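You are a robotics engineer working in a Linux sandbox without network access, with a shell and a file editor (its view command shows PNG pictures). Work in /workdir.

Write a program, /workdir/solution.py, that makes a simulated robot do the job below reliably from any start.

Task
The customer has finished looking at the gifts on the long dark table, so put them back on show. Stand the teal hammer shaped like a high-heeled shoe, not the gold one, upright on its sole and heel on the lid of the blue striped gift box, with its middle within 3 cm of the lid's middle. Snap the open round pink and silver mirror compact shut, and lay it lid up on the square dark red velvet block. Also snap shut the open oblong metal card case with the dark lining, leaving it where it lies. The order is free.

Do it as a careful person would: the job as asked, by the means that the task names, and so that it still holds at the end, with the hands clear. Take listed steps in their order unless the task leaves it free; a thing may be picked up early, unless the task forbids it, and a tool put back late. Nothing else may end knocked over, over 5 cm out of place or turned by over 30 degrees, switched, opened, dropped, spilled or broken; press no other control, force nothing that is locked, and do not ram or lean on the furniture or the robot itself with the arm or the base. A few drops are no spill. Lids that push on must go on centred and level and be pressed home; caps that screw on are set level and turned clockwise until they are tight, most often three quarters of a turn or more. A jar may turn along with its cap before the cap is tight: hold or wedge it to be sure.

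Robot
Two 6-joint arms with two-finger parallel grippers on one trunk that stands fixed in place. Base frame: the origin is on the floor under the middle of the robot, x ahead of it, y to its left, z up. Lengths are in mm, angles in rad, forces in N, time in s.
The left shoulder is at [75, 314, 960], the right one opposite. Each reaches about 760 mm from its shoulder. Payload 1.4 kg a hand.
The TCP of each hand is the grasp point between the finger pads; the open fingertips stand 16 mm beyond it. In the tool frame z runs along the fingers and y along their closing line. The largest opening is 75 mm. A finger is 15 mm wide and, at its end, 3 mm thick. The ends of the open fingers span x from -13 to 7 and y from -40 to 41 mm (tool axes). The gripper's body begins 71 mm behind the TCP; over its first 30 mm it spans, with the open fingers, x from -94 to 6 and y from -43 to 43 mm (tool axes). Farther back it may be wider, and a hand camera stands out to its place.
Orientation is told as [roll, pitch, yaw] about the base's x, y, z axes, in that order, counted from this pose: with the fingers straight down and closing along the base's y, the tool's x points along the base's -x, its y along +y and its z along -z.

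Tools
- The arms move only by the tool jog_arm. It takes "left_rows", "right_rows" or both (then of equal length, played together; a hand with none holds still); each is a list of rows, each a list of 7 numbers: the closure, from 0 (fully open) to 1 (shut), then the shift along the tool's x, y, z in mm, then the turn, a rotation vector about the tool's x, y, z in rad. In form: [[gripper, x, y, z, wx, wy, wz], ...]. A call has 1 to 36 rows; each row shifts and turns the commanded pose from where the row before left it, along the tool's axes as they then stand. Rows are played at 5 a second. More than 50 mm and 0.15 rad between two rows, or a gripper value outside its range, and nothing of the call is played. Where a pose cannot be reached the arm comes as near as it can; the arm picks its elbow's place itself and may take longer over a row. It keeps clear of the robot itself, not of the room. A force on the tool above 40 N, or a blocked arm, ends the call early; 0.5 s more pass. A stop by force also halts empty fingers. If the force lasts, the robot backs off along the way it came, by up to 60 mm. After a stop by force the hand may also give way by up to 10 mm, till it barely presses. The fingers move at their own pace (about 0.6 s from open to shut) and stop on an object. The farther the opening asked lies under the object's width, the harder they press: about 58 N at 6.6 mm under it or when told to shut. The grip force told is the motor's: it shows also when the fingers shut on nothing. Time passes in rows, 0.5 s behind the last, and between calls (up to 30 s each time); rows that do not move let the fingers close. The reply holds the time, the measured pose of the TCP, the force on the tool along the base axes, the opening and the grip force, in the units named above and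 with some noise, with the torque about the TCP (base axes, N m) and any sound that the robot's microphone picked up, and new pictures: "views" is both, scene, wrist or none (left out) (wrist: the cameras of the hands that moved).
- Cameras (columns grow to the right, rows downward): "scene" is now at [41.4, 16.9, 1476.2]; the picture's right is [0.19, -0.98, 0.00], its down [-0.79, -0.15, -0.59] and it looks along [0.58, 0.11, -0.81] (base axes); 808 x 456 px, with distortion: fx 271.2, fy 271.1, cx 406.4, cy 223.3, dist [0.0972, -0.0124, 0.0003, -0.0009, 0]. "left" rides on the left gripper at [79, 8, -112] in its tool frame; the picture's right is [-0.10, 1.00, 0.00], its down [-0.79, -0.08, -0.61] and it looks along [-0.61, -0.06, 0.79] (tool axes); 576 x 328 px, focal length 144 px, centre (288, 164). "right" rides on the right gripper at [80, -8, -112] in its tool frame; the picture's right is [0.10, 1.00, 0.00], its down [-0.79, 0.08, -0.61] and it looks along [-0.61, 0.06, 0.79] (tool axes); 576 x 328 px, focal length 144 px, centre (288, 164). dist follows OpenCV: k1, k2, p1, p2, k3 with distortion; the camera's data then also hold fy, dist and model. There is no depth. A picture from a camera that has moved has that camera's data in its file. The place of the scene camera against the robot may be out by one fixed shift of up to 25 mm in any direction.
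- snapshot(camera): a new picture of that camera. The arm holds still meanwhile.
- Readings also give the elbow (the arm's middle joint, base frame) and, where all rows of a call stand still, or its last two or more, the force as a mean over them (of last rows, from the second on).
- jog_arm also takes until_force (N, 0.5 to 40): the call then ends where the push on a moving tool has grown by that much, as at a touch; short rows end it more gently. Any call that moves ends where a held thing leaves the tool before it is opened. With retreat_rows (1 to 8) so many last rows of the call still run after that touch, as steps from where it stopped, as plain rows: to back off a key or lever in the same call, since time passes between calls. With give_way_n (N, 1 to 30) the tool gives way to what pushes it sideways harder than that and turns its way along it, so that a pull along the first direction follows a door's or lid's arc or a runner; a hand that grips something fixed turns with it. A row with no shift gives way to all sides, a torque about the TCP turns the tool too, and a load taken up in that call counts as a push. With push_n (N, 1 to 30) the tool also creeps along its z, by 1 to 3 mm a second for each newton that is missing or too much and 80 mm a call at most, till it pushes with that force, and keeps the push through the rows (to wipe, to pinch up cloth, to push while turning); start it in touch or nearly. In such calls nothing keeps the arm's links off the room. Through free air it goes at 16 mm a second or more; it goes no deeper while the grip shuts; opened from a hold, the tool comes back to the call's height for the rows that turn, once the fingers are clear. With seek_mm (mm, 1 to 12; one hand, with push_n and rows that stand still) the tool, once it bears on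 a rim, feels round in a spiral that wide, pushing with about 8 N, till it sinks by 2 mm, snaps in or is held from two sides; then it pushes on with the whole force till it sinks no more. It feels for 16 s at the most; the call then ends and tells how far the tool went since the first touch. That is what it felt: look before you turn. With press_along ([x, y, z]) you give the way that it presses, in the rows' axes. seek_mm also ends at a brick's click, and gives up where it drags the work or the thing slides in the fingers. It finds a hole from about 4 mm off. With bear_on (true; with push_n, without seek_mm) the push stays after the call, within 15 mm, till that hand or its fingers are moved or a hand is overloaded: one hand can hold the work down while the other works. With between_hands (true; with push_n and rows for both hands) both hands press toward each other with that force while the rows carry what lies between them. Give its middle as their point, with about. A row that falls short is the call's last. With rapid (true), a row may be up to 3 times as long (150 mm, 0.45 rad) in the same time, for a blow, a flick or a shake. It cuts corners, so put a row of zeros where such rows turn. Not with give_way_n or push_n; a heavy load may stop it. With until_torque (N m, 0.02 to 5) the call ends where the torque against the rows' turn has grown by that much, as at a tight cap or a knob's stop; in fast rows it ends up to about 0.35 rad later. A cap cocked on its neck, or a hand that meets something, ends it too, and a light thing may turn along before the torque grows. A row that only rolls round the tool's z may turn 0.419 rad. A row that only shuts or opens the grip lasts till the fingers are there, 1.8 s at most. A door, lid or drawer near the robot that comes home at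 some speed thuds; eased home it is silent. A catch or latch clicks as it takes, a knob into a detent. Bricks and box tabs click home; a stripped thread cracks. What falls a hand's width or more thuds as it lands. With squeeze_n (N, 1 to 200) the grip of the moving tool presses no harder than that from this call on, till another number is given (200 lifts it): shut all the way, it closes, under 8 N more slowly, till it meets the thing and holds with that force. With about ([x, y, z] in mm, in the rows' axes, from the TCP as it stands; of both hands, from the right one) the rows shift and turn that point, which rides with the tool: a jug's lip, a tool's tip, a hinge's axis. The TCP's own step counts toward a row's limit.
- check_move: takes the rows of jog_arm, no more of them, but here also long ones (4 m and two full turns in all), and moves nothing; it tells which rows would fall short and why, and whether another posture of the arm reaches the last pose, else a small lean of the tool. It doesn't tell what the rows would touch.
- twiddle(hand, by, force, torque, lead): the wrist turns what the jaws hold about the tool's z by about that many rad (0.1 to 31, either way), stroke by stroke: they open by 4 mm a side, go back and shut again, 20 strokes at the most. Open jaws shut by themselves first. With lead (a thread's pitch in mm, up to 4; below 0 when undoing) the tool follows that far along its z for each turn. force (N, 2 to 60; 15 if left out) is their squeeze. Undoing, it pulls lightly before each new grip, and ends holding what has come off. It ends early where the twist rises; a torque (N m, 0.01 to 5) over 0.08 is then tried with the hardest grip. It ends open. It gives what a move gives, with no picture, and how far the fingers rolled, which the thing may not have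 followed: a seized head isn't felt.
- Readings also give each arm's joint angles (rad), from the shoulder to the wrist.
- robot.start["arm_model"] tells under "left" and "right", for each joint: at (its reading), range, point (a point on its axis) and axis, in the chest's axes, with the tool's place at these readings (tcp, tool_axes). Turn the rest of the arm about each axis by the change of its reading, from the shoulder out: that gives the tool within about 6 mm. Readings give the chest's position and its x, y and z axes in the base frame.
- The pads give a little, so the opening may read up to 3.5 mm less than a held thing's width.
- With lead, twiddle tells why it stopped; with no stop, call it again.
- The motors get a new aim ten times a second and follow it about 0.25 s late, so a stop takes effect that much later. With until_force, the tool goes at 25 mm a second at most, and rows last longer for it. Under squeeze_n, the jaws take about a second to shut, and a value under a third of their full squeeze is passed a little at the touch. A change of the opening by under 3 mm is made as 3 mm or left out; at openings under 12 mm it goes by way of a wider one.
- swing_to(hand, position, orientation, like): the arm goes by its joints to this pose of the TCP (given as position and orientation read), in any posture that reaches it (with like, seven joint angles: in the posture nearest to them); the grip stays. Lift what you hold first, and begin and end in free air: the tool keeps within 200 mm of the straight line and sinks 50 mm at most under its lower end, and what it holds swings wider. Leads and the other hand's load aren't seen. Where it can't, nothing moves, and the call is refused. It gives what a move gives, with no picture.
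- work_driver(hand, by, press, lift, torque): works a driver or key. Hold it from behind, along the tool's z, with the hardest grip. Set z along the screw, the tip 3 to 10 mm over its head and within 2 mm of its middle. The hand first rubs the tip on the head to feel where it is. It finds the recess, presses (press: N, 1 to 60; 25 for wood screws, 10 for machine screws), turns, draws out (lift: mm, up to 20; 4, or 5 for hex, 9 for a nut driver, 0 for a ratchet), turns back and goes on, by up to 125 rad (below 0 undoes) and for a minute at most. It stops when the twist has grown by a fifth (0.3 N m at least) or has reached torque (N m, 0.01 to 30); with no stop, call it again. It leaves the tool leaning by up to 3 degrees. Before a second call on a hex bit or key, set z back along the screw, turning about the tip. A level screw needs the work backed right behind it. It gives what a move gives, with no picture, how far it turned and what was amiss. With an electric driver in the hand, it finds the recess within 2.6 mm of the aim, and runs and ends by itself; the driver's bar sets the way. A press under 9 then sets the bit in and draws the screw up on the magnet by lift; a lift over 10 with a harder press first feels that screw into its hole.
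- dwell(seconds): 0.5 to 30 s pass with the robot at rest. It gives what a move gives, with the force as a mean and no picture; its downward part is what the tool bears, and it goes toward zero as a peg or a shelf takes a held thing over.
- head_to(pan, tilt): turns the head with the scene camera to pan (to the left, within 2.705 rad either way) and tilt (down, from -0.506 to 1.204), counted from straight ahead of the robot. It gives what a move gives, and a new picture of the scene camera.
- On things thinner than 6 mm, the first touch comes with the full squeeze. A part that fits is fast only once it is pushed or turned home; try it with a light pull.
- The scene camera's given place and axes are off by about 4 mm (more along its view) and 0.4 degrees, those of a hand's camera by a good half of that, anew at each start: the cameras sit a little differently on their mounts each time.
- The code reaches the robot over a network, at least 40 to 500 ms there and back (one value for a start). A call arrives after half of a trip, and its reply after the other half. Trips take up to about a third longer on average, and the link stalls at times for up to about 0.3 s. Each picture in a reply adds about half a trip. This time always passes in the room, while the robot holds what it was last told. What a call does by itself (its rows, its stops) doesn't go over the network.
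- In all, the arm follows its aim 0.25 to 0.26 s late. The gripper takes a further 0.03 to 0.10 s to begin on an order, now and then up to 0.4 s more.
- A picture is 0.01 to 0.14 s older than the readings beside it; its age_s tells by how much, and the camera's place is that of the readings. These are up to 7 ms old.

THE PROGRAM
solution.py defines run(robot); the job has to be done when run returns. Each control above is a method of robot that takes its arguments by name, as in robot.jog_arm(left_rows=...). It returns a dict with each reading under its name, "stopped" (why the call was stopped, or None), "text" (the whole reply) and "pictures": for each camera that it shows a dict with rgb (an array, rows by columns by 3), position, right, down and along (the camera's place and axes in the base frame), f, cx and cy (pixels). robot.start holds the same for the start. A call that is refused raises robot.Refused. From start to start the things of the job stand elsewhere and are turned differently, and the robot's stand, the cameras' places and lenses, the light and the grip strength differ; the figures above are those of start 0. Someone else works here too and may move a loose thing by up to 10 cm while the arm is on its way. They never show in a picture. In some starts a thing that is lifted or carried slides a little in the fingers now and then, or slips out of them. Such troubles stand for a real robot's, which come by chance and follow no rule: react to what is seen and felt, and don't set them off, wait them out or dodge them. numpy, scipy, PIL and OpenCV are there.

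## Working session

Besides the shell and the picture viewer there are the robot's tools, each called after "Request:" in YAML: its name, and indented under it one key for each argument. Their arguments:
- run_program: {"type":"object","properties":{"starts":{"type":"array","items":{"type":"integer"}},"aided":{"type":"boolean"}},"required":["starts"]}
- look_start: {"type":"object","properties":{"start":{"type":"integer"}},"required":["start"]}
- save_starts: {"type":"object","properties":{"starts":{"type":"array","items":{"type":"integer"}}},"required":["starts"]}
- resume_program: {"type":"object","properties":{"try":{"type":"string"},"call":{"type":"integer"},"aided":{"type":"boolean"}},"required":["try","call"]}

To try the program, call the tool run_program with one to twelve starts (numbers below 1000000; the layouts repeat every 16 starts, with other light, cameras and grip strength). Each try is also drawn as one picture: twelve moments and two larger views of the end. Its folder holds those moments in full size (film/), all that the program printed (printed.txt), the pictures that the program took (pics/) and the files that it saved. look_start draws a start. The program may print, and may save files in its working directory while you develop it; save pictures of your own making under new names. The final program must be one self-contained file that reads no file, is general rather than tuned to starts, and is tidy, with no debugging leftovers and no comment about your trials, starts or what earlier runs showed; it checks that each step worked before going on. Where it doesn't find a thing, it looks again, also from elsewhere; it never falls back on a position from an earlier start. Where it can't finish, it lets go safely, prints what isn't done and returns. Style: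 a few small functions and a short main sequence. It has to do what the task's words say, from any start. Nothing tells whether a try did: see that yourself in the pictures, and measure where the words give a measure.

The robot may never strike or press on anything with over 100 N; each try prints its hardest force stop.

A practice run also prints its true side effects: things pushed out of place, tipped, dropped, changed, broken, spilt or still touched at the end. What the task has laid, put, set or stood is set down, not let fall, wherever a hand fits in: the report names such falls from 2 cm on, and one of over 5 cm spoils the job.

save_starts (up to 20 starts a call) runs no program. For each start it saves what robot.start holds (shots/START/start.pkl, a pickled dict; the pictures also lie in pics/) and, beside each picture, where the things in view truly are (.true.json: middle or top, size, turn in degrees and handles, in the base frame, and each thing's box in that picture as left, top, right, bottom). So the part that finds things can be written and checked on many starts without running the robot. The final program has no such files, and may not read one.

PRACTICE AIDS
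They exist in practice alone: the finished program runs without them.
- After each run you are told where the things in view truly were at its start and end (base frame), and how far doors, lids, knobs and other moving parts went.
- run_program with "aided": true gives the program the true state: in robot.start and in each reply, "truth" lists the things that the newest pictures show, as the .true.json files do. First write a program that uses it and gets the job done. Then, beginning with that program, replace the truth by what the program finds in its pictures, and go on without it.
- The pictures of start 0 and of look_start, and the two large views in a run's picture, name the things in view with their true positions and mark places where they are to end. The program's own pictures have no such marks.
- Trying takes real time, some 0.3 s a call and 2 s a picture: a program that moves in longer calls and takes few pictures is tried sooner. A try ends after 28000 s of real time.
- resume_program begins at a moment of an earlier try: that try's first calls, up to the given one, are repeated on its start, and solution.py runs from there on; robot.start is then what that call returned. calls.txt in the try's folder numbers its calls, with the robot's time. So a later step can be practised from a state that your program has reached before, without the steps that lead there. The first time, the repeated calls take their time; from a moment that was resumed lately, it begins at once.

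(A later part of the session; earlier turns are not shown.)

```bash
cd /workdir/dev; cat p_task.py
```

```text
# ---------------------------------------------------------------- keeping track

SOUGHT = {"box": "blue box", "white box": "white box", "other white box": "white box", "hammer": "teal hammer",
          "gold hammer": "gold hammer", "block": "velvet block", "case": "case", "compact": "compact"}
GOALS = {"hammer": "box", "compact": "block"}
HEIGHTS = {"box": BOX_HEIGHT, "block": BLOCK_HEIGHT}
LEAST_FIT, GOOD_FIT, SURE_FIT = 0.3, 0.42, 0.55


def apart(one, other):
    return np.linalg.norm((one.at - other.at)[:2])


def perch(name, things):
    """A list with the thing as it would stand in the middle of its goal, if that is known."""
    goal = things.get(GOALS.get(name))
    return [Thing(SOUGHT[name], goal.at + HEIGHTS[GOALS[name]] * UP)] if goal else []


def borne(name, thing, things):
    """Whether a thing is on the table or has its goal under it."""
    goal = things.get(GOALS.get(name))
    return not (thing.perched and goal and goal.distance(thing.at) > 8)


class Shop:
    """The robot and what it knows of the table."""

    def __init__(self, robot):
        self.robot = robot
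        self.arms = [Arm(robot, side) for side in ("left", "right")]
        self.table, self.things = None, {}
        self.pressed = dict.fromkeys(HINGES, 0.0)   # for each lid; at 1 it is taken as latched

    def others(self, *names):
        return [thing for name, thing in self.things.items() if name not in names]

    def arm_for(self, *names):
        """The arm that has least far to reach; the other one is parked."""
        if not set(names) <= set(self.things):
            self.survey(names)
        arm = min(self.arms, key=lambda a: max(np.linalg.norm(self.things[n].at - a.pivots[0]) for n in names))
        self.park(*(other for other in self.arms if other is not arm))
        return arm

    def park(self, *arms):
        for arm in arms:
            side = np.sign(arm.pivots[0, 1])
            position = np.array([150, 600 * side, 1020])
            if np.linalg.norm(arm.position - position) > 40:
                arm.travel(position, tool_axes(72 * side, 12), self.others())

    def scan(self, picture):
        """The things that a head picture shows.  Each hides its part of it from the next."""
        found, view = {}, View(picture, self.table)
        for name, kind in SOUGHT.items():
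            guesses = Thing(kind, self.table.middle).states()
            if name in HINGES:
                guesses = guesses[:1] if self.pressed[name] >= 1 else [guesses[i] for i in (0, 2, -1)]
            lying = best(search(view, guess, (190, 740)) for guess in guesses)
            perched = [search(View(picture, self.table), guess, 50)
                       for spot in perch(name, self.things | found) for guess in spot.states()]
            thing = fittest([lying, *(thing for thing in perched if borne(name, thing, self.things | found))])
            if thing.fit > LEAST_FIT:
                found[name] = thing
                view = view.without(thing.solids(), 1)
        return found

    def survey(self, names):
        """Look round with the head, the arms out of the way, till the named things are found."""
        self.park(*self.arms)
        for pan in (0.1, 0.55, -0.4):
            picture = self.robot.head_to(pan=pan, tilt=0.95)["pictures"]["scene"]
            self.table = self.table or Table(View(picture))
            self.things = self.scan(picture) | self.things
            if set(names) <= set(self.things):
                return
        raise Trouble("there is no sign of the " + " and the ".join(set(names) - set(self.things)))

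    def look(self, arm, name):
        """A view from the hand, without the pale things that could be taken for the named one."""
        pale = [thing for thing in self.others(name) if KEY_COLOUR[thing.kind] in ("metal", "white")]
        return arm.look(self.table).without([solid for thing in pale for solid in thing.solids()])

    def spot(self, arm, name):
        """Look for a thing from where the hand is, first where it was last and then round about."""
        view, guess = self.look(arm, name), self.things[name]
        swivel = 30 if name == "box" else 180

        def find(place, reach):
            thing = best(search(view, state, reach, swivel) for state in place.states())
            return thing if borne(name, thing, self.things) else replace(thing, fit=0.0)
        found = find(guess, 30)
        if found.fit < (LEAST_FIT if guess.perched else SURE_FIT) or apart(found, guess) > 30:
            rivals = [found, find(replace(guess, at=np.r_[guess.at[:2], TABLE_TOP]), 130)]
            rivals += [find(spot, 70) for spot in perch(name, self.things) if apart(spot, guess) < 200]
            found = fittest(rivals)
        if found.fit > GOOD_FIT and found.shown > 0.55 and name != "compact":
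            found = arm.gauge_height(view, found)
        found = refine_turn(view, found)
        if found.fit > LEAST_FIT:
            self.things[name] = replace(found, close=True)
            self.spot_neighbours(view.without(found.solids(), 1), name)
        return found

    def spot_neighbours(self, view, name):
        """Place the things round one, its goal above all, by the same picture."""
        for other, thing in self.things.items():
            gap = apart(thing, self.things[name])
            if other != name and (gap < 60 if thing.close else gap < 200):
                better = refine(view, thing, 14 if thing.close else 30)
                if better.fit > GOOD_FIT and better.shown > 0.6:
                    self.things[other] = better

    def inspect(self, arm, name):
        """Look at a thing from above, and from other sides till it is plain to see."""
        for swing in np.roll((0, 0, -40, 40), arm.setbacks):
            guess = self.things[name]
            arm.travel(*choose(arm, look_options(arm, guess, swing), self.others())[0], self.others())
            found = self.spot(arm, name)
            least = LEAST_FIT if found.perched else GOOD_FIT
            if found.fit > least and found.shown > 0.7 and np.linalg.norm(found.at - guess.at) < 45:
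                return self.things[name]
        del self.things[name]
        raise Trouble(f"the {name} can't be made out")

    def check(self, arm, name, least=LEAST_FIT):
        """How far a thing stands, across the line of sight, from where it was last seen."""
        known = self.things[name]
        found = refine_across(self.look(arm, name), known)
        if found.fit < least or np.linalg.norm(found.at - known.at) > 18:
            raise Trouble(f"the {name} isn't where it was")
        return found.at - known.at


# ---------------------------------------------------------------- planning
# An option is (cost, poses): one way of doing a step, and how little it is liked.

def stacked(poses):
    return [np.array(column) for column in zip(*poses)]


def choose(arm, options, things, opening=FULL_OPENING, room=25, most=1000, judged=slice(None)):
    """The poses of the option that is best reached and keeps best clear of the things.

    After repeated setbacks, options that are nearly as good get their turn.
    """
    costs, plans = zip(*options)
    positions, axes = stacked(pose for poses in plans for pose in poses[judged])
    costs = costs + arm.strain(positions, axes).reshape(len(plans), -1).max(1)
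    costs += 8 * max(0, arm.setbacks - 1) * np.random.default_rng(arm.setbacks).random(len(plans))
    cheap = np.argsort(costs)[:60]
    index = np.arange(len(positions)).reshape(len(plans), -1)[cheap].ravel()
    gaps = arm.clearance(positions[index], axes[index], things, opening).reshape(len(cheap), -1).min(1)
    costs = costs[cheap] + 120 * ramp(gaps, room, 0) ** 2
    if costs.min() > most:
        raise Trouble("it is out of reach")
    return plans[cheap[costs.argmin()]]


def look_options(arm, thing, swing):
    tall = thing.bounds()[1][2]
    for aside, tilt, ahead, higher in product((-30, -15, 0, 15, 30), range(0, 50, 10), (10, 21), (0, 40, 80)):
        heading = arm.bearing(thing.at) + swing + aside
        axes = tool_axes(heading, tilt)
        sight = about_z(heading) @ [np.tan(np.radians(tilt + ahead)), 0, -1]
        camera = thing.middle - sight * (max(tall + 50, 115) + higher - tall / 2 + (axes @ CAMERA)[2])
        yield 0.2 * abs(aside) + 0.6 * tilt + 0.1 * (21 - ahead) + 0.12 * higher, [(camera - axes @ CAMERA, axes)]


def behind_lid(thing, angle, gap):
    """A point that is gap behind the lid when it is open by angle.

    As the lid falls the point runs toward the hinge, so that a finger that follows it
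    rubs downward and keeps the light thing from sliding away.
    """
    radius = -2 * HINGES[thing.kind][0] * (0.56 + 0.32 * (angle / LID_OPEN) ** 1.5)
    return thing.place(turn([0, -np.radians(angle), 0]) @ [radius, 0, LID_THICKNESS + gap] + HINGES[thing.kind])


def shutting_options(arm, thing):
    start = behind_lid(thing, LID_OPEN, 20)
    for aside, tilt in product(range(-75, 76, 15), range(0, 50, 8)):
        axes = tool_axes(arm.bearing(thing.at) + aside, tilt)
        tips = [start + 45 * UP, start, behind_lid(thing, 0, 0)]
        yield 0.1 * abs(aside) + 0.5 * tilt, [(tip - axes @ [-2, 0, FINGERTIP], axes) for tip in tips]


def carrying(grasp, down):
    return [raised(grasp, 50), grasp, raised(down, 42), down]


def inward_options(table, thing, lifted):
    """Low ways that take a load clear of its neighbours and of the table's edges before it is raised."""
    for shift in block(range(-120, 121, 20), range(-120, 121, 20), [0]):
        yield (0.1 * np.linalg.norm(shift) + 0.6 * max(0, 150 - table.inside(thing.at + shift)),
               [(lifted[0] + share * shift, lifted[1]) for share in (0.4, 0.7, 1)])


def low_grasp(at, axes):
    """The pose with the pads round a place and the fingertips down on its level."""
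    position = at - axes @ [-2.5, 0, 8]
    position[2] = at[2] - (block([-5, 1], [-20, 20], [FINGERTIP]) @ axes[2]).min()
    return position, axes


def compact_options(arm, compact, velvet):
    """Take the shut compact by its rim, clear of hinge and catch, and lay it clear of the loose corner."""
    def closes_along(heading, yaw):
        return ramp(abs(np.sin(np.radians(heading - yaw))), 0.8, 1)
    goal = velvet.place(np.array([-6, -6, BLOCK_HEIGHT]))
    for aside, goal_aside, tilt in product(range(-75, 76, 15), range(-30, 31, 15), range(0, 46, 5)):
        heading, goal_heading = arm.bearing(compact.at) + aside, arm.bearing(goal) + goal_aside
        yield (0.1 * abs(aside) + 0.1 * abs(goal_aside) + 0.4 * tilt + 20 * closes_along(heading, compact.yaw)
               + 16 * closes_along(goal_heading, velvet.yaw + 45),
               carrying(low_grasp(compact.at, tool_axes(heading, tilt)), low_grasp(goal, tool_axes(goal_heading, tilt))))


def fallen_grasps(hammer, holds, tilts):
    """Grasps across parts of the fallen hammer, with the hand leaning along them."""
    level = hammer.axes @ turn([-hammer.fallen * np.pi / 2, 0, 0])
    for (point, run, lean), tilt, roll in product(holds, tilts, (0, 180)):
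        axes = level @ tool_axes(hammer.fallen * run, tilt) @ about_z(roll)
        if axes[2, 0] < 0.6:    # else the gripper's body would meet the table
            yield (0.5 * abs(tilt - lean) + 20 * ramp(axes[2, 0], 0.35, 0.6),
                   low_grasp(np.r_[hammer.place(point)[:2], hammer.at[2]], axes))


def hammer_options(hammer, box):
    """Take the hammer by its waist, or its shank if it has fallen, and stand it with heel and sole well on the lid."""
    if hammer.fallen:
        grasps = list(fallen_grasps(hammer, HOLDS[:1], range(15, 46, 5)))
    else:
        grasps = [(0.5 * abs(tilt - 36), (hammer.place(WAIST), tool_axes(hammer.yaw + side, tilt)))
                  for side, tilt in product((0, 180), range(0, 66, 6)) if side == 0 or tilt < 20]
    for across in range(0, 360, 5):
        placed = replace(hammer, yaw=box.yaw + across, fallen=0)
        placed.at = box.at + placed.axes @ [4, 0, BOX_HEIGHT]
        margin = (box.bounds()[1] - abs((placed.place(FEET) - box.at) @ box.axes))[:, :2].min()
        for cost, grasp in grasps if margin > 8 else []:
            yield cost + 0.1 * max(0, 26 - margin) ** 2, carrying(grasp, moved(grasp, hammer, placed))


def turning_options(shop, taker, hammer, grasp):
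    """Lay the fallen hammer in the open, so that the taker can grasp it as it has to hold it on the box."""
    others = shop.others("hammer")
    wanted = choose(taker, hammer_options(hammer, shop.things["box"]), others, judged=slice(2, 4))[1]
    places = np.r_[hammer.at[:2], TABLE_TOP] + block(range(-240, 121, 40), range(-280, 281, 40), [0])
    room = np.min([shop.table.inside(places) - 15] + [thing.distance(places) for thing in others], 0)
    costs = (0.015 * np.maximum(0, 110 - room) ** 2 + 0.03 * np.linalg.norm(places - hammer.at, axis=1)
             + 0.1 * np.linalg.norm(places - taker.pivots[0], axis=1))
    cheap = costs.argsort()[:40]
    ways = [replace(hammer, at=place, yaw=yaw) for place, yaw in product(places[cheap], range(0, 360, 10))]
    takes = stacked(moved(wanted, hammer, laid) for laid in ways)
    costs = (costs[cheap].repeat(36) + 2 * np.minimum(taker.strain(*takes), 80)
             + 120 * ramp(taker.clearance(*takes, others, OPENINGS["fallen"]), 35, 0))
    return [(cost, [moved(grasp, hammer, laid)]) for cost, laid in zip(costs, ways)]


# ---------------------------------------------------------------- the steps
# A step first looks whether its work is done.  If not, it has one go at it.

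OPENINGS = {"compact": 72, "hammer": 58, "fallen": 44}                      # to go round a thing
WIDTHS = {"compact": (49, 61), "hammer": (20, 34), "fallen": (1.5, 34)}     # what a sound grip reads


def shut(shop, name):
    """Fold a lid down with a fingertip and press it till its catch clicks."""
    arm = shop.arm_for(name)
    thing = shop.inspect(arm, name)
    if thing.lid > 0:
        shop.pressed[name] = 0
    elif shop.pressed[name] >= 1:
        return True
    above, behind, on_top = choose(arm, shutting_options(arm, thing), shop.others(name), opening=0)
    arm.travel(*above, shop.others())
    shop.check(arm, name)
    arm.grip(0)
    arm.move(*behind)
    shop.check(arm, name, least=-0.1)   # the fingers may hide it by now
    arm.heard = ""
    for angle in np.arange(LID_OPEN, 10, -14):
        arm.glide(behind[0] + behind_lid(thing, angle, 3) - behind_lid(thing, LID_OPEN, 20), behind[1], 10, 0.9)
    touched = arm.touch_down(*on_top, beyond=14)
    if "click" not in arm.heard:
        if thing.lid == 0 and touched is not None:
            shop.pressed[name] += 0.5   # a lid that stays down when pressed twice has latched unheard
        raise Trouble("the catch doesn't click")
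    shop.pressed[name], shop.things[name] = 1, replace(thing, lid=0.0)
    arm.withdraw()
    return False


def pick_up(shop, arm, name, above, grasp):
    """Come down on a thing, watching that it stays where it is, and lift it."""
    hold = "fallen" if shop.things[name].fallen else name
    arm.grip(OPENINGS[hold])
    arm.travel(*above, shop.others())
    shift = shop.check(arm, name)
    arm.move(*raised((grasp[0] + shift, grasp[1]), 22), within=4)
    shift = shop.check(arm, name)
    if hold != "hammer":
        arm.touch_down(grasp[0] + shift, grasp[1], beyond=10)
        arm.glide(arm.position + 2 * UP, grasp[1])
    else:
        arm.move(grasp[0] + shift, grasp[1])
        shift = shop.check(arm, name)
        arm.move(grasp[0] + shift, grasp[1])
    if hold != "fallen":    # there a finger may have come to rest on the heel
        arm.rise += grasp[0][2] - arm.position[2]
    arm.grip(0)
    if not WIDTHS[hold][0] < arm.read("width") < WIDTHS[hold][1]:
        arm.grip(OPENINGS[hold])
        raise Trouble(f"the {name} can't be gripped")
    thing = shop.things.pop(name)
    arm.load = [(thing.place(points) - grasp[0]) @ grasp[1] for _, points in thing.parts()]
    return thing


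def set_down(shop, arm, goal, over, down):
    """Bring the load over its goal, wherever that is by now, and lower it till it is borne."""
    def follow(pose):
        spin = about_z((found.yaw - planned.yaw + 45) % 90 - 45)
        return found.at + spin @ (pose[0] - planned.at), spin @ pose[1]
    planned = found = shop.things[goal]
    for _ in range(3):
        arm.travel(*follow(over), shop.others())
        known, found = found, shop.spot(arm, goal)
        if apart(found, known) < 22 and found.fit > np.clip(0.75 * found.shown, 0.15, LEAST_FIT):   # the load hides part
            if arm.touch_down(*follow(down), beyond=16) is None:
                break
            return
        if found.fit < GOOD_FIT:
            break
    del shop.things[goal]
    raise Trouble(f"the {goal} isn't where it was")


def put_back(shop, arm, position, axes):
    """Lower the load where it was taken or, failing that, where it is."""
    try:
        arm.travel(position + max(50, arm.position[2] - position[2] + 20) * UP, axes, shop.others())
    except Trouble:
        position, axes = arm.position, arm.axes
    if arm.load:
        arm.touch_down(position, axes, beyond=250)


@contextmanager
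def holding(shop, arm, name, above, grasp):
    """Have a thing in the hand, just lifted, and let go at the end.  If something fails, it is put back."""
    thing, spot, start = pick_up(shop, arm, name, above, grasp), perch(name, shop.things)[0], arm.position
    try:
        arm.move(start + 22 * UP, grasp[1], within=6)
        yield thing, (start + 22 * UP, grasp[1])
    except (Trouble, shop.robot.Refused):
        if arm.load:
            put_back(shop, arm, start, grasp[1])
        raise
    finally:
        spin = arm.axes @ grasp[1].T
        (x, _, _), (y, _, _), (_, side, _) = spin @ thing.axes
        thing = replace(thing, at=arm.position + spin @ (thing.at - grasp[0]), yaw=np.degrees(np.arctan2(y, x)),
                        fallen=round(side))
        spot = (perch(name, shop.things) + [spot])[0]
        thing.at[2] = spot.at[2] if apart(thing, spot) < 50 else TABLE_TOP
        shop.things[name] = thing
        arm.let_go()


def carry(shop, arm, name, above, grasp, over, down):
    """Move a thing onto its goal."""
    with holding(shop, arm, name, above, grasp) as (thing, lifted):
        if not thing.perched:
            way = choose(arm, inward_options(shop.table, thing, lifted), shop.others(), arm.read("width"), room=55)
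            arm.move(*way[-1], within=6)
        set_down(shop, arm, GOALS[name], over, down)


def turn_round(shop, taker, name):
    """Lay the fallen hammer where the arm that is to stand it up can get at it."""
    arm = shop.arm_for(name)
    hammer = shop.inspect(arm, name)
    options = [(cost, [raised(grasp, 50), grasp]) for cost, grasp in fallen_grasps(hammer, HOLDS, range(-45, 46, 5))]
    above, grasp = choose(arm, options, shop.others(name), OPENINGS["fallen"])
    options = turning_options(shop, taker, hammer, grasp)
    with holding(shop, arm, name, above, grasp):
        put_back(shop, arm, *choose(arm, options, shop.others(), room=55)[0])


def lay_compact(shop, name):
    arm = shop.arm_for(name, "block")
    if not (shop.things["block"].close or shop.things[name].perched):
        shop.inspect(arm, "block")
    compact, velvet = shop.inspect(arm, name), shop.things["block"]
    if compact.lid > 0:
        shut(shop, name)
    elif compact.perched and apart(compact, velvet) < 24:
        return True
    else:
        carry(shop, arm, name, *choose(arm, compact_options(arm, compact, velvet), shop.others(name, "block")))
    return False


def stand_hammer(shop, name):
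    arm = shop.arm_for(name, "box")
    if not (shop.things["box"].close or shop.things[name].perched):
        shop.inspect(arm, "box")
    hammer, box = shop.inspect(arm, name), shop.things["box"]
    if hammer.perched and not hammer.fallen and apart(hammer, box) < 22:
        return True
    try:
        plan = choose(arm, hammer_options(hammer, box), shop.others(name), OPENINGS[name],
                      most=90 if hammer.fallen else 1000)
    except Trouble:
        if not hammer.fallen:
            raise
        turn_round(shop, arm, name)
    else:
        carry(shop, arm, name, *plan)
    return False


def recover(shop, name):
    """Get the hands clear after a setback.  After every third one the thing is searched for afresh."""
    for arm in shop.arms:
        arm.setbacks += 1
        if arm.setbacks % 3 == 0:
            shop.things.pop(name, None)
        if arm.position[2] < TABLE_TOP + 150:
            with suppress(Trouble, shop.robot.Refused):
                arm.withdraw()


def persist(shop, step, name):
    """Repeat a step till it is seen to be done, and tell whether it ever was."""
    for arm in shop.arms:
        arm.setbacks = 0
    for _ in range(10):
        try:
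            if step(shop, name):
                return True
        except (Trouble, shop.robot.Refused) as trouble:
            print(f"Setback with the {name}: {trouble}.")
            recover(shop, name)
    return False


JOBS = [(shut, "case", "shutting the card case"), (shut, "compact", "shutting the compact"),
        (lay_compact, "compact", "laying the compact on the velvet block"),
        (stand_hammer, "hammer", "standing the hammer on the gift box")]


def run(robot):
    shop = Shop(robot)
    for step, name, job in JOBS:
        if not persist(shop, step, name):
            print(f"Not done: {job}.")
    with suppress(Trouble, robot.Refused):
        shop.park(*shop.arms)
```

```bash
cd /workdir/dev; cat p_see.py p_arm.py; cat d_log.py d_stress.py
```

```text
# ---------------------------------------------------------------- seeing

class View:
    """A picture and its camera.  Solids that hide part of it can be masked out."""

    def __init__(self, picture, table=None):
        self.rgb, self.table = picture["rgb"], table
        self.at = np.array(picture["position"], float)
        self.axes = np.array([picture["right"], picture["down"], picture["along"]], float).T
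        self.focal = np.array([picture["f"], picture.get("fy", picture["f"])])
        self.centre = np.array([picture["cx"], picture["cy"]]) - 0.5
        self.dist = np.array(picture.get("dist", np.zeros(5)), float)
        self.free = np.ones(self.rgb.shape[:2], np.uint8)
        log = np.log(cv2.GaussianBlur(self.rgb.astype(np.float32), (0, 0), 0.7) + 8)
        self.colour = np.dstack([log.mean(2), log[..., 0] - log[..., 1], log[..., 2] - log[..., 1]])

    def project(self, points):
        local = (points - self.at) @ self.axes
        xy = local[..., :2] / np.maximum(local[..., 2:], 1e-3)
        r2 = np.minimum((xy ** 2).sum(-1, keepdims=True), 5)
        k1, k2, p1, p2, k3 = self.dist
        xy = xy * (1 + r2 * (k1 + r2 * (k2 + r2 * k3)) + 2 * xy @ [[p2], [p1]]) + r2 * [p2, p1]
        return np.clip(xy * self.focal + self.centre, -1e4, 1e4)

    def rays(self, pixels):
        xy = cv2.undistortPoints(((pixels - self.centre) / self.focal)[:, None], np.eye(3), self.dist)
        return unit(np.c_[xy[:, 0], np.ones(len(xy))] @ self.axes.T)

    def without(self, solids, margin=3):
        """The view with convex solids masked out."""
        view = copy(self)
        view.free = self.free.copy()
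        for points in solids:
            if ((points - self.at) @ self.axes[:, 2]).min() > 1:
                outline = cv2.convexHull(np.int32(self.project(points)))
                cv2.fillConvexPoly(view.free, outline, 0)
                cv2.polylines(view.free, [outline], True, 0, 2 * margin)
        return view

    def sample(self, points):
        """Colours at a grid of points, and which of the points can be seen."""
        pixels = self.project(points).astype(np.float32)
        return (cv2.remap(self.colour, pixels, None, cv2.INTER_LINEAR, borderMode=cv2.BORDER_REPLICATE),
                cv2.remap(self.free, pixels, None, cv2.INTER_NEAREST) > 0)

    def edges(self):
        """The planes through the camera and each straight edge, and the edges' lengths."""
        grey = 255 * (cv2.cvtColor(self.rgb, cv2.COLOR_RGB2GRAY) / 255) ** 0.6
        ends = cv2.createLineSegmentDetector().detect(grey.astype(np.uint8))[0].reshape(-1, 2, 2).astype(float)
        length = np.linalg.norm(ends[:, 0] - ends[:, 1], axis=1)
        columns, rows = np.int32(ends.mean(1)).T
        keep = (length > 14) & (self.free[rows, columns] > 0)
        return unit(np.cross(self.rays(ends[keep, 0]), self.rays(ends[keep, 1]))), length[keep]


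def alignment(normals, length, frames):
    """How much edge length runs along the axes of each of the frames."""
    off = np.abs(normals @ frames).min(-1)
    return (np.exp(-0.5 * (off / 0.012) ** 2) * length).sum(-1)


class Table:
    """The table top, as a band across the room, found in a head picture."""

    def __init__(self, view):
        frames = turn(np.outer(np.radians(np.arange(-45, 45, 0.2)), UP))
        self.axes = frames[alignment(*view.edges(), frames).argmax()]
        depths = np.arange(150.0, 1000.0, 3)
        profile = np.median(view.sample(self.grid(depths, np.linspace(-450, 450, 90)))[0], 0)
        self.usual = np.median(profile[abs(depths - WORK_DISTANCE) < 100], 0)
        edge = (abs(profile - self.usual) > [0.3, 0.09, 0.09]).any(1)
        self.near = depths[edge & (depths < WORK_DISTANCE)].max(initial=depths[0])
        self.far = depths[edge & (depths > WORK_DISTANCE)].min(initial=depths[-1])
        self.middle = self.axes @ [(self.near + self.far) / 2, 0, TABLE_TOP]

    def grid(self, depths, widths):
        return np.dstack(np.broadcast_arrays(depths, widths[:, None], TABLE_TOP)) @ self.axes.T

    def inside(self, points):
        """How far the points lie from the nearer edge; below zero off the table."""
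        return (self.far - self.near) / 2 - abs((points - self.middle) @ self.axes[:, 0])

    def colour(self, view, near):
        """The colour of the top near a place, under the cast that the view's camera has."""
        colour, seen = view.sample(self.grid(np.linspace(self.near + 25, self.far - 25, 40),
                                             near @ self.axes[:, 1] + np.linspace(-250, 250, 60)))
        usual = self.usual
        for slack in ([1.0, 0.48, 0.4], [0.7, 0.16, 0.14]):
            wood = colour[seen & (abs(colour - usual) < slack).all(2)]
            usual = np.median(wood, 0) if len(wood) > 20 else usual
        return usual

    def backdrop(self, view, rays, colour):
        """Which of the rays pass the far edge and show the colour of the wall behind it."""
        ground = view.at + rays * (TABLE_TOP - view.at[2]) / np.minimum(rays[..., 2:], -1e-3)
        across = np.median(ground @ self.axes[:, 1]) + np.linspace(-250, 250, 30)
        wall, seen = view.sample(self.grid(self.far + np.linspace(20, 200, 20), across))
        like_wall = (abs(colour - np.median(wall[seen], 0)) < [0.22, 0.07, 0.07]).all(2) if seen.any() else False
        return like_wall & (ground @ self.axes[:, 0] > self.far - 15)


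def camera_skew(view, room):
    """The small turn of a camera that lines the edges in its picture up with the room."""
    normals, length = view.edges()
    steps = np.radians(np.arange(-9.0, 9.1))
    turns = turn(block(steps, steps, steps))
    skew = turns[alignment(normals, length, turns.transpose(0, 2, 1) @ room).argmax()]
    noise = np.hypot(0.002, 1.3 * length ** -1.5)
    for slack in (0.01, 0.006, 0.003, 0, 0):
        turned = normals @ skew.T
        along = room.T[np.abs(turned @ room).argmin(1)]
        off, variance = (turned * along).sum(1), noise ** 2 + slack ** 2
        slope = np.cross(turned, along)
        weighted = slope.T / variance / (1 + off ** 2 / variance / 2) ** 2
        skew = turn(-np.linalg.solve(weighted @ slope + 100 * np.eye(3), weighted @ off)) @ skew
    return rotvec_of(skew)


INLAYS = ("tack", "ribbon", "label")        # drawn over the rest of a model
WEIGHTS = {"mirror": 0.6, "other": 0.2, "dark": 0.3, "rose": 3, "ribbon": 3, "label": 4}
HALO_WEIGHTS = {"compact": 1.4}             # keeps a small pale thing off a large one


def evidence(colour):
    """For each model colour, a map from -1 (speaks against it) to 1 (shows it).

    The colours come as lightness, redness and blueness, counted from the table's.
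    """
    light, red, blue = colour.transpose(2, 0, 1)
    yellow = ramp(blue, -0.09, -0.17) * ramp(light, 0.5, 0.8)
    odd = (1 - yellow) * np.maximum.reduce([ramp(light, 0.2, 0.5), ramp(light, -0.5, -0.9), ramp(red, -0.07, -0.17),
                                            ramp(red, 0.1, 0.25), ramp(abs(blue), 0.05, 0.13)])
    plain = ramp(red, -0.5, -0.35) * ramp(red, 0.1, 0) * ramp(abs(blue), 0.25, 0.15)
    cold = ramp(red, -0.3, -0.48)
    greenish = ramp(blue + 0.35 * red, 0.04, -0.02)
    shows = {
        "metal": np.maximum(odd * plain, ramp(light, -0.7, -1.1)),
        "bright": ramp(light, 0.15, 0.45) * (1 - cold) * (1 - yellow) * ramp(blue, -0.25, -0.15),
        "white": ramp(light, 0.45, 0.85) * plain,
        "black": ramp(light, -0.3, -0.7) * (1 - cold),
        "teal": cold * greenish * ramp(blue, -0.1, 0),
        "blue": cold * (1 - greenish) * ramp(light, -0.5, -0.1),
        "gold": ramp(blue, -0.2, -0.35) * ramp(red, -0.17, -0.1) * ramp(light, -0.2, 0.1),
        "lining": ramp(blue, 0.06, 0.14) * ramp(red, 0, -0.06) * (1 - cold) * ramp(light, 0.7, 0.4),
        "velvet": ramp(blue, 0.04, 0.1) * ramp(red, -0.14, -0.06),
    }
    maps = {name: 2 * value - 1 + 0.5 * odd * (1 - value) for name, value in shows.items()}
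    maps["tack"] = 2 * np.maximum(ramp(blue, 0.04, -0.04), ramp(light, 0.7, 1.0)) - 1
    maps["rose"] = WEIGHTS["rose"] * (2 * ramp(red, -0.16, -0.04) * ramp(light, 0.25, 0.5) - 1)
    maps["ribbon"] = WEIGHTS["ribbon"] * maps["velvet"]
    maps["label"] = WEIGHTS["label"] * maps["white"]
    maps["mirror"] = odd * (1 - 0.7 * cold) - 0.4
    maps["other"] = 0.6 * odd - 0.4
    maps["dark"] = 0.6 * ramp(light, -0.1, -0.45) - 0.3 - 0.5 * shows["velvet"]
    return maps


def like_velvet(colour, seen):
    """Which colours are those of the velvet, whose sheen looks pale pink from a low angle."""
    velvet = colour[seen & (evidence(colour)["velvet"] > 0)]
    return len(velvet) > 0 and (abs(colour - np.median(velvet, 0)) < [0.3, 0.12, 0.12]).all(2)


class Patch:
    """What a pinhole camera at the view's place would see looking straight at a thing."""

    def __init__(self, view, thing, reach, grain, normal=UP):
        low, high = thing.bounds()
        self.eye, along = view.at, thing.middle - view.at
        right = unit(np.cross(along, view.axes[:, 1]))
        self.axes = np.column_stack([right, np.cross(unit(along), right), unit(along)])
        self.focal = np.linalg.norm(along) / grain
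        self.half = int((np.linalg.norm(np.maximum(high, -low) * [1, 1, 0.5]) * 1.25 + HALO) / grain)
        self.reach = int(np.ceil(reach / grain))
        self.halo = np.ones((2 * int(np.ceil(HALO / grain)) + 1,) * 2, np.uint8)
        steps = np.arange(-self.half - self.reach, self.half + self.reach + 1)
        rays = self.ray(np.dstack(np.meshgrid(steps, steps)))
        colour, self.seen = view.sample(self.eye + rays)
        wall = view.table.backdrop(view, rays, colour)
        colour -= view.table.colour(view, thing.at)
        bare = self.seen & (abs(colour) < [0.4, 0.15, 0.1]).all(2)
        if bare.mean() > 0.1:
            colour -= np.median(colour[bare], 0)
        if KEY_COLOUR[thing.kind] == "metal":
            colour[wall | (thing.perched and like_velvet(colour, self.seen))] = 0
        self.maps = {name: np.float32(value * self.seen) for name, value in evidence(colour).items()}
        self.maps["white"][wall] = 0
        self.spill = np.maximum(self.maps[KEY_COLOUR[thing.kind]], 0) * HALO_WEIGHTS.get(thing.kind, 1)
        rays = rays[self.half:-self.half, self.half:-self.half]
        self.shifts = rays / np.maximum(rays @ normal / (along @ normal), 1e-3)[..., None] - along
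        self.barred = (np.linalg.norm(self.shifts, axis=2) > reach) | (view.table.inside(thing.at + self.shifts) < 0)

    def ray(self, offset):
        return offset @ self.axes[:, :2].T + self.focal * self.axes[:, 2]

    def draw(self, thing):
        """One silhouette for each colour of the model."""
        parts = [(colour, (thing.place(points) - self.eye) @ self.axes) for colour, points in thing.parts()]
        colours = sorted({colour for colour, _ in parts})
        canvas = np.zeros((2 * self.half + 1,) * 2, np.uint8)
        for colour, points in sorted(parts, key=lambda part: (part[0] in INLAYS, -np.linalg.norm(part[1].mean(0)))):
            pixels = self.focal * points[:, :2] / np.maximum(points[:, 2:], 10) + self.half
            cv2.fillConvexPoly(canvas, cv2.convexHull(np.int32(16 * pixels)), colours.index(colour) + 1, shift=4)
        return {colour: np.float32(canvas == i + 1) for i, colour in enumerate(colours)}

    def match(self, thing):
        """The thing, slid to where it explains most of the picture."""
        shapes = self.draw(thing)
        whole = sum(shapes.values())
        halo = cv2.dilate(whole, self.halo) - whole
        score = sum(cv2.matchTemplate(self.maps[colour], shape, cv2.TM_CCORR) for colour, shape in shapes.items())
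        score -= cv2.matchTemplate(self.spill, halo, cv2.TM_CCORR)
        score[self.barred] -= 1e5
        best = np.unravel_index(score.argmax(), score.shape)
        worth = sum(shape * WEIGHTS.get(colour, 1) for colour, shape in shapes.items()) + 1e-6
        shown = (worth * self.seen[best[0]:, best[1]:][:len(worth), :len(worth)]).sum()
        return replace(thing, at=thing.at + self.shifts[best].round(6), score=score[best],
                       fit=score[best] / max(shown, 0.8 * worth.sum()), shown=shown / worth.sum())


def best(things):
    return max(things, key=lambda thing: thing.score)


def fittest(things):
    return max(things, key=lambda thing: thing.fit)


def best_match(view, variants, reach, grain, normal=UP):
    patch = Patch(view, variants[0], reach, grain, normal)
    if patch.barred.all() or patch.maps[KEY_COLOUR[variants[0].kind]].max() < 0.3:
        variants = variants[:1]
    return best(patch.match(variant) for variant in variants)


def refine(view, thing, reach=14):
    """Shift and turn a thing on its level till it matches best."""
    for reach, span, grain in ((reach, 12, 2.5), (10, 8, 1.8), (5, 3, 1.2), (3, 1.5, 0.8)):
        variants = [replace(thing, yaw=thing.yaw + span * k) for k in (0, -0.5, 0.5, -1, 1)]
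        thing = best_match(view, variants, reach, grain)
    return thing


def refine_across(view, thing):
    """Shift a thing across the line of sight till it matches best."""
    for reach, grain in ((20, 2.0), (10, 1.2), (6, 1.0), (4, 0.8), (3, 0.8)):
        thing = best_match(view, [thing], reach, grain, unit(thing.middle - view.at))
    return thing


def refine_range(view, thing):
    """Place a thing that is seen from close by from its size, whatever its level."""
    for reach, span, grain in [(8, 16, 1.8)] * 3 + [(5, 8, 1.2), (3, 4, 0.8), (2, 2, 0.8)]:
        ray = unit(thing.middle - view.at)
        variants = [replace(thing, at=thing.at + ray * span * k, yaw=thing.yaw + span * j / 4)
                    for k, j in product((0, -0.5, 0.5, -1, 1), (0, -1, 1))]
        thing = best_match(view, variants, reach, grain, ray)
    return thing


def refine_turn(view, thing):
    """Choose between the turns of a thing that differ only in its small parts."""
    yaws = thing.yaw + np.arange(0, 360, LIKE_TURNS.get(thing.kind, 360))
    return best_match(view, [replace(thing, yaw=yaw) for yaw in yaws], 4, 0.8)


def search(view, guess, reach, swivel=180):
    """The best match for a thing within reach (x, y) of a guess, and within swivel of its yaw."""
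    tile = np.linalg.norm(guess.at - view.at) / 12
    xs, ys = (2 * tile * (np.arange(n) - (n - 1) / 2) for n in np.ceil(np.broadcast_to(reach, 2) / tile))
    swivel = min(swivel, SYMMETRY.get(guess.kind, 360) / 2)
    yaws = guess.yaw + np.arange(-swivel, swivel + 1, 15.0)
    found = [best_match(view, [replace(guess, at=guess.at + shift, yaw=yaw) for yaw in yaws], 1.5 * tile, 3.5)
             for shift in block(xs, ys, [0])]
    found = [refine(view, thing) for thing in sorted(found, key=lambda thing: -thing.score)[:3]]
    return max(found, key=lambda thing: thing.score * abs(thing.fit))


# ---------------------------------------------------------------- the arms
# A pose is (position, axes) of the tool as it truly stands.  The readings are turned from
# that by a few degrees; joint offsets learnt from the hand's pictures make up for it.
< truncated lines 284-300 >
...ue)[1]]


def raised(pose, height):
    """The pose higher up, and a little drawn back if the fingers lean, which eases the reach."""
    return pose[0] + height * (UP - pose[1][:, 2] * [0.5, 0.5, 0]), pose[1]


def moved(pose, before, after):
    """Where a hand gets to that takes a thing from one place to another."""
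    spin = after.axes @ before.axes.T
    return after.origin + spin @ (pose[0] - before.origin), spin @ pose[1]


class Trouble(Exception):
    """A step can't be carried on as it stands."""


class Arm:
    def __init__(self, robot, side):
        self.robot, self.side, self.reply = robot, side, robot.start
        model = {name: np.array(value, float) for name, value in robot.start["arm_model"][side].items()}
        chest, chest_axes = np.array(robot.start["chest position"]), np.array(robot.start["chest axes"])
        self.used = model["axis"].any(1)
        self.rest, self.limits = model["at"][self.used], model["range"][self.used].T
        self.pivots = model["point"][self.used] @ chest_axes + chest
        self.hinges = unit(model["axis"][self.used] @ chest_axes)
        self.tcp, self.tool = model["tcp"] @ chest_axes + chest, turn(rotvec_of((model["tool_axes"] @ chest_axes).T))
        self.sightings, self.offsets = [], np.zeros(len(self.rest))
        self.rise = 0.0         # true height less read height
        self.opening = FULL_OPENING
        self.load = []          # the parts of a held thing, in the tool frame
        self.heard = ""
        self.setbacks = 0       # how often the present step has gone wrong

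    def read(self, name):
        return np.array(self.reply[f"{self.side}_{name}"], float)

    @property
    def joints(self):
        return self.read("joint angles")[self.used]

    @property
    def position(self):
        return self.read("position") + self.rise * UP

    @property
    def read_axes(self):
        return Rotation.from_euler("xyz", self.read("orientation")).as_matrix() @ FINGERS_DOWN

    @property
    def axes(self):
        return self.skew(self.joints) @ self.read_axes

    def bearing(self, point):
        x, y, _ = point - self.pivots[0]
        return np.degrees(np.arctan2(y, x))

    def chain(self, joints):
        """Position, axes as read, and Jacobian of the tool for each row of joint angles."""
        rot, shift, hinges, pivots = np.eye(3)[None].repeat(len(joints), 0), 0, [], []
        for hinge, pivot, angle in zip(self.hinges, self.pivots, (joints - self.rest).T):
            hinges.append(rot @ hinge)
            pivots.append(rot @ pivot + shift)
            rot = rot @ turn(np.outer(angle, hinge))
            shift = pivots[-1] - rot @ pivot
        tcp, hinges = rot @ self.tcp + shift, np.stack(hinges, 2)
        sweeps = np.cross(hinges, tcp[..., None] - np.stack(pivots, 2), axis=1)
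        return tcp + self.rise * UP, rot @ self.tool, np.concatenate([sweeps, hinges], 1)

    def skew(self, joints):
        return turn(self.chain(joints[None])[2][0, 3:] @ self.offsets)

    def solve(self, positions, axes):
        """Joint angles for many poses at once, and how far each is missed."""
        joints, weights = np.tile(self.rest, (len(positions), 1)), np.repeat([1, LEVER], 3)
        for _ in range(40):
            tcp, tool, jacobian = self.chain(joints)
            tool = turn(jacobian[:, 3:] @ self.offsets) @ tool
            miss = np.c_[positions - tcp, rotvec_of(axes @ tool.transpose(0, 2, 1))] * weights
            slope = jacobian.transpose(0, 2, 1) * weights
            step = np.linalg.solve(slope @ slope.transpose(0, 2, 1) + 100 * np.eye(6), slope @ miss[..., None])[..., 0]
            joints = np.clip(joints + step / np.maximum(1, abs(step).max(1, keepdims=True) / 0.4), *self.limits)
        return joints, np.linalg.norm(miss, axis=1)

    def strain(self, positions, axes):
        """A cost for poses with a stretched elbow or a joint near its end; infinite beyond reach."""
        joints, miss = self.solve(positions, axes)
        room = np.minimum(joints - self.limits[0], self.limits[1] - joints).min(1)
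        return np.where(miss < 2, 100 * ramp(joints[:, 2], 1.2, 0.3) ** 2 + 40 * ramp(room, 0.35, 0) ** 2, np.inf)

    def clearance(self, positions, axes, things, opening):
        """The least distance from the hand and its load to the things, for each pose."""
        solids = hand_solids(opening) + [block([6, 94], [-22, 22], [-127, -97]), *self.load]
        points = positions[:, None] + outline(solids) @ axes.transpose(0, 2, 1)
        least = np.full(len(points), 60.0)
        for thing in things:
            near = np.linalg.norm(points - thing.at, axis=2) < 180
            gaps = np.full(near.shape, np.inf)
            gaps[near] = thing.distance(points[near])
            least = np.minimum(least, gaps.min(1))
        return least

    def look(self, table):
        """A view from the hand's camera, set right by the room's edges."""
        self.play([(self.position, self.read_axes)], views="wrist")
        solids = [s @ self.read_axes.T + self.read("position") for s in hand_solids(self.read("width")) + self.load]
        view = View(self.reply["pictures"][self.side], table).without(solids)
        self.sightings.append((self.chain(self.joints[None])[2][0, 3:], camera_skew(view, table.axes)))
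        slopes, skews = (np.array(column) for column in zip(*self.sightings))
        trust = fresh = 0.9 ** np.arange(len(skews))[::-1]
        for _ in range(8):
            self.offsets = np.linalg.solve(np.einsum("n,nij,nik->jk", trust, slopes, slopes) + 0.01 * np.eye(6),
                                           np.einsum("n,nij,ni->j", trust, slopes, skews))
            trust = fresh / (1 + ((skews - slopes @ self.offsets) ** 2).sum(1) / 0.015 ** 2)
        view.at = self.position + self.skew(self.joints) @ (view.at - self.read("position"))
        view.axes = self.skew(self.joints) @ view.axes
        return view

    def gauge_height(self, view, thing):
        """Learn the hand's true height from how large a thing looks; gives the thing's place by that."""
        ranged = refine_range(view, thing)
        error = ranged.at[2] - thing.at[2]
        if abs(self.rise - error) > 22:
            return thing
        self.rise -= error
        view.at[2] -= error
        return replace(ranged, at=np.r_[ranged.at[:2], thing.at[2]])

    def play(self, path, **options):
        """Go through a list of (position, axes as read), counted from the present reading."""
        rows, closure = [], 1 - self.opening / FULL_OPENING
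        for (here, axes), (there, next_axes) in zip([(self.position, self.read_axes)] + path, path):
            rows.append([float(v) for v in (closure, *(there - here) @ axes, *rotvec_of(axes.T @ next_axes))])
        for first in range(0, len(rows), 36):
            self.reply = self.robot.jog_arm(**{f"{self.side}_rows": rows[first:first + 36]}, **options)
            self.heard += str(self.reply.get("heard", ""))
            if self.load and self.read("width") < 1.5:
                self.load = []
                raise Trouble("it slipped out of the fingers")
            if self.reply["stopped"]:
                break

    def line(self, start, end, pace):
        """Poses from one pose to another, with a soft start and end."""
        shift, spin = end[0] - start[0], rotvec_of(end[1] @ start[1].T)
        count = int(1.6 * max(np.linalg.norm(shift) / pace, np.linalg.norm(spin) / 0.1)) + 1
        shares = (1 - np.cos(np.linspace(0, np.pi, count + 1)[1:])) / 2
        return [(start[0] + s * shift, turn(s * spin) @ start[1]) for s in shares]

    def glide(self, position, axes, pace=20, share=1.0):
        """Go straight toward a pose, by a share of the way, and let the arm come to rest."""
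        start = self.position, self.read_axes
        spin = rotvec_of(axes @ self.axes.T)
        path = self.line(start, (start[0] + share * (position - start[0]), turn(share * spin) @ start[1]), pace)
        self.play(path + path[-1:])

    def move(self, position, axes, pace=20, within=2.0):
        """Go straight to a pose and take out what the soft joints leave."""
        for share in (1, 0.8, 0.7, 0.7, 0.7):
            self.glide(position, axes, pace, share)
            miss = max(np.linalg.norm(position - self.position), 100 * np.linalg.norm(rotvec_of(axes @ self.axes.T)))
            if miss < within or self.reply["stopped"]:
                break
        if miss > within + 10:
            raise Trouble("the hand can't get there")

    def travel(self, position, axes, things):
        """Go by the joints to a pose in free air, rising first as far as the things demand."""
        goal = self.solve(position[None], axes[None])[0][0]
        for _ in range(3):
            count = int(1.6 * abs(goal - self.joints).max() / 0.08) + 2
            shares = (1 - np.cos(np.linspace(0, np.pi, count)))[:, None] / 2
            points, tools, _ = self.chain(self.joints + shares * (goal - self.joints))
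            points += (1 - shares) * (self.position - points[0])
            for height in min(self.position[2], position[2]) + np.arange(0, 200, 10):
                points[:, 2] = np.maximum(points[:, 2], height)
                if self.clearance(points, self.skew(goal) @ tools, things, self.opening).min() > 34:
                    break
            if points[0, 2] > self.position[2] + 6:
                self.move(points[0], self.axes, pace=25, within=12)
            poses = [(self.position, self.read_axes)] + list(zip(points, tools))[1:]
            self.play([pose for a, b in zip(poses, poses[1:]) for pose in self.line(a, b, 70)])
            if np.linalg.norm(self.position - points[-1]) < 40:
                return self.move(position, axes, within=4)
        raise Trouble("the arm can't get there")

    def grip(self, opening, **options):
        self.opening = opening
        self.play([(self.position, self.read_axes)] * 2, **options)

    def let_go(self):
        """Let the load settle between barely parted fingers, then open them and rise."""
        if self.load:
            self.load, width = [], self.read("width")
            self.grip(width + 6)
            self.grip(min(width + 27, 63))
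            if abs(self.axes[2, 1]) > 0.4:      # one finger lies under the thing
                self.move(self.position - 80 * self.axes[:, 2], self.axes, pace=8, within=8)
        self.withdraw()

    def withdraw(self):
        self.glide(*raised((self.position, self.axes), 65))
        self.grip(FULL_OPENING)

    def touch_down(self, position, axes, beyond):
        """Sink toward a pose till something bears the hand, and rest there lightly.

        Gives the height of the touch over the pose, or None if there was none so far past it.
        """
        if self.position[2] > position[2] + 16:
            self.glide(position + 12 * UP, axes, pace=10)
        lag = 0.0
        while (height := self.position[2] - position[2]) > -beyond:
            if lag > 7 + np.clip(height, 0, 10):
                self.glide(np.r_[position[:2], self.position[2] + lag / 0.8], self.axes, share=0.8)
                return height
            if lag < 3:
                self.glide(np.r_[position[:2], self.position[2] - 4 / 0.7], axes, share=0.7)
            else:
                self.glide(self.position - 4 * UP, self.axes)
            lag = max(0.0, lag + 3.5 - (position[2] + height - self.position[2]))
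        return None


# ---- development logging (not part of the final program)
import pickle, traceback
LOG, NOTES = [], []
class Rec:
    def __init__(s, robot):
        s.r = robot; s.start = robot.start; s.Refused = robot.Refused; LOG.append(('start', {}, robot.start))
    def __getattr__(s, n):
        f = getattr(s.r, n)
        def g(**k):
            o = f(**k); LOG.append((n, k, o))
            odd = [str(v)[:90] for key, v in o.items() if 'reach' in key] + ([o['stopped']] if o.get('stopped') else []) + ([o['heard']] if o.get('heard') else [])
            if odd: note('  !', *odd)
            return o
        return g
_out = open('trace.txt', 'w')
def note(*a):
    _out.write('%d ' % (len(LOG) - 1) + ' '.join(str(np.round(x, 1)) if isinstance(x, (np.ndarray, float)) else str(x) for x in a) + '\n'); _out.flush()
def brief(t):
    return 'None' if t is None else '%s (%.0f %.0f %.0f) yaw %.0f lid %.0f fit %.2f shown %.2f' % (t.kind, *t.at, (t.yaw + 180) % 360 - 180, t.lid, t.fit, t.shown)
def _wrap(owner, name, after):
    f = owner[name] if isinstance(owner, dict) else getattr(owner, name)
    def g(*a, **k):
        r = f(*a, **k); after(r, *a, **k); return r
    if isinstance(owner, dict): owner[name] = g
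    else: setattr(owner, name, g)
def _ht(axes):
    return 'h%.0f t%.0f' % (np.degrees(np.arctan2(-axes[0, 1], axes[1, 1])), np.degrees(np.arcsin(-axes[2, 0])))
def _spot(r, shop, arm, name, *a, **k):
    NOTES.append((len(LOG) - 1, arm.side, name, r and dict(r.__dict__), dict(offsets=arm.offsets, rise=arm.rise, load=arm.load)))
    note('spot', name, brief(r), 'rise %.1f' % arm.rise)
_wrap(Shop, 'spot', _spot)
_wrap(Shop, 'check', lambda r, shop, arm, name, **k: note('check', name, r))
_wrap(Arm, 'touch_down', lambda r, arm, p, *a, **k: note('touch', r, arm.position - p, 'w', arm.read('width')))
_wrap(globals(), 'pick_up', lambda r, shop, arm, *a: note('picked', arm.read('width')))
_wrap(Shop, 'survey', lambda r, shop, *a, **k: [note('survey', brief(t)) for t in shop.things.values() if 'white' not in t.kind])
_wrap(globals(), 'choose', lambda r, *a, **k: len(r) > 1 and note('plan', *[f'{p.round(0)} {_ht(R)}' for p, R in r[1::2]]))
_wrap(Arm, 'move', lambda r, arm, p, R, *a, **k: np.linalg.norm(p - arm.position) < 8 or note('MISS', arm.side, p - arm.position))
Trouble.__init__ = lambda s, m: note('TROUBLE', m)
_run, _print = run, print
print = note
def run(robot):
    try:
        _run(Rec(robot))
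    except Exception:
        note(traceback.format_exc()); _print(traceback.format_exc())
    finally:
        pickle.dump(LOG, open('log.pkl', 'wb')); pickle.dump(NOTES, open('notes.pkl', 'wb'))


# ---- test only: cut first strokes short, and forget things in mid-job
import random
_cut, _shut, _behind, _touch, _recover, _carry = set(), shut, behind_lid, Arm.touch_down, recover, carry
def shut(shop, name):
    global behind_lid
    if name in _cut: return _shut(shop, name)
    _cut.add(name); stop = random.uniform(25, 70); note('cut at', stop)
    def fail(*a, **k): raise Trouble('forced')
    behind_lid = lambda t, a, g: _behind(t, max(a, stop) if g == 3 else a, g); Arm.touch_down = fail
    try: return _shut(shop, name)
    finally: behind_lid, Arm.touch_down = _behind, _touch
def recover(shop, name):
    _recover(shop, name)
    if random.random() < 0.5: shop.things.pop(name, None); note('forgot', name)
def carry(shop, arm, name, *a):
    _carry(shop, arm, name, *a); shop.things.pop(name, None); note('forgot', name)
JOBS[:2] = [(shut, n, j) for _, n, j in JOBS[:2]]
```

```bash
cd /workdir/dev; sed -n 1,25p p_arm.py; sed -i "s/^JOBS\[:3\] = .*/JOBS.insert(3, (topple, 'hammer', 'topple'))/" d_topple.py; sed -i 's/most=90 if hammer.fallen/most=115 if hammer.fallen/' p_task.py; ./mk.sh p_geom.py p_things.py p_see.py p_arm.py p_task.py d_log.py d_topple.py; cat ev.py; cat f7.py
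```

```text
# ---------------------------------------------------------------- the arms
# A pose is (position, axes) of the tool as it truly stands.  The readings are turned from
# that by a few degrees; joint offsets learnt from the hand's pictures make up for it.

CAMERA = np.array([79.0, 0, -112])      # in the tool frame
LEVER = 200.0                           # mm that a rad weighs in the inverse kinematics


def hand_solids(opening):
    def finger(side):
        return np.vstack([block(xs, side * (opening / 2 + np.array([0, width])), [z]) for xs, width, z in
                          (([-5, 1], 2, FINGERTIP), ([-13, 7], 7, -8), ([-55, 6], 24, -71))])
    return [finger(1), finger(-1), block([-94, 6], [-48, 48], [-101, -71]), block([-74, -15], [-30, 30], [-170, -101])]


def outline(solids):
    """Points along the lines between the corners of convex solids, some 6 mm apart."""
    shares = np.linspace(0, 1, 9)[:, None, None, None]
    points = np.vstack([(shares * s[:, None] + (1 - shares) * s).reshape(-1, 3) for s in solids])
    return points[np.unique(np.round(points / 14), axis=0, return_index=True)[1]]


def raised(pose, height):
1260 ../solution.py
# ev.py pattern : summary of aided runs
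import db;from lib import *
S=load_parts('p_geom','p_things')
for r in sorted(db.runs(sys.argv[1]),key=lambda r:int(r.split('start')[1].split('_')[0])):
    L=load(r);TL=truth_log(L);tr=open(f'/workdir/runs/{r}/trace.txt').read().split('\n')
    T=[true_things(S,t) for t in TL];s=''
    if 'compact' in T[-1]:
        c=[t['compact'] for t in T];k=[j for j in range(1,len(c)) if c[j].lid!=c[j-1].lid]
        if k: s+=f" lid slid {np.linalg.norm(c[k[-1]].at-c[k[0]-1].at):.0f}"
        e=T[-1];f=[t['now'] for t in TL[-1] if t['name']=='velvet corner']
        s+=f" | case {np.linalg.norm(e['case'].at-T[0]['case'].at):.0f} lid {e['case'].lid} | comp {((e['compact'].at-e['velvet block'].at)@e['velvet block'].axes).round()} flap {f}"
        if 'teal hammer' in e: s+=f" | ham {((e['teal hammer'].at-e['blue box'].at)@e['teal hammer'].axes).round()}"
    print(r,f"{len(L)} calls {L[-1][2].get('time',0):.0f}s",s)
    for l in tr:
        if any(k in l for k in('TROUBLE','Not done','Error','stopped')): print('     ',l[:150])
from lib import *
L=load(sys.argv[1]);a,b=int(sys.argv[2]),int(sys.argv[3]);side=sys.argv[4]
for i in range(a,b+1):
    n,k,o=L[i];rows=np.array(k.get(side+'_rows',[[0]*7]))
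    h=[(np.int32(t['centre']).tolist(),t['yaw'],t.get('tilt')) for t in o.get('truth',[]) if (t['name']=='shoe hammer' and not(t['centre'][2]==798 and t['centre'][1]>400 and t['yaw']==0)) or (t['name']=='stock box lid' and t['size'][0]==168)]
    print(i,'%.1f'%o['time'],len(rows),rows[:,1:4].sum(0).round(0),o[side+'_position'],np.degrees(o[side+'_orientation']).round(0),o[side+'_force'],o[side+'_width'],o['stopped'] or '',o.get('heard',''),*h[:2])
```

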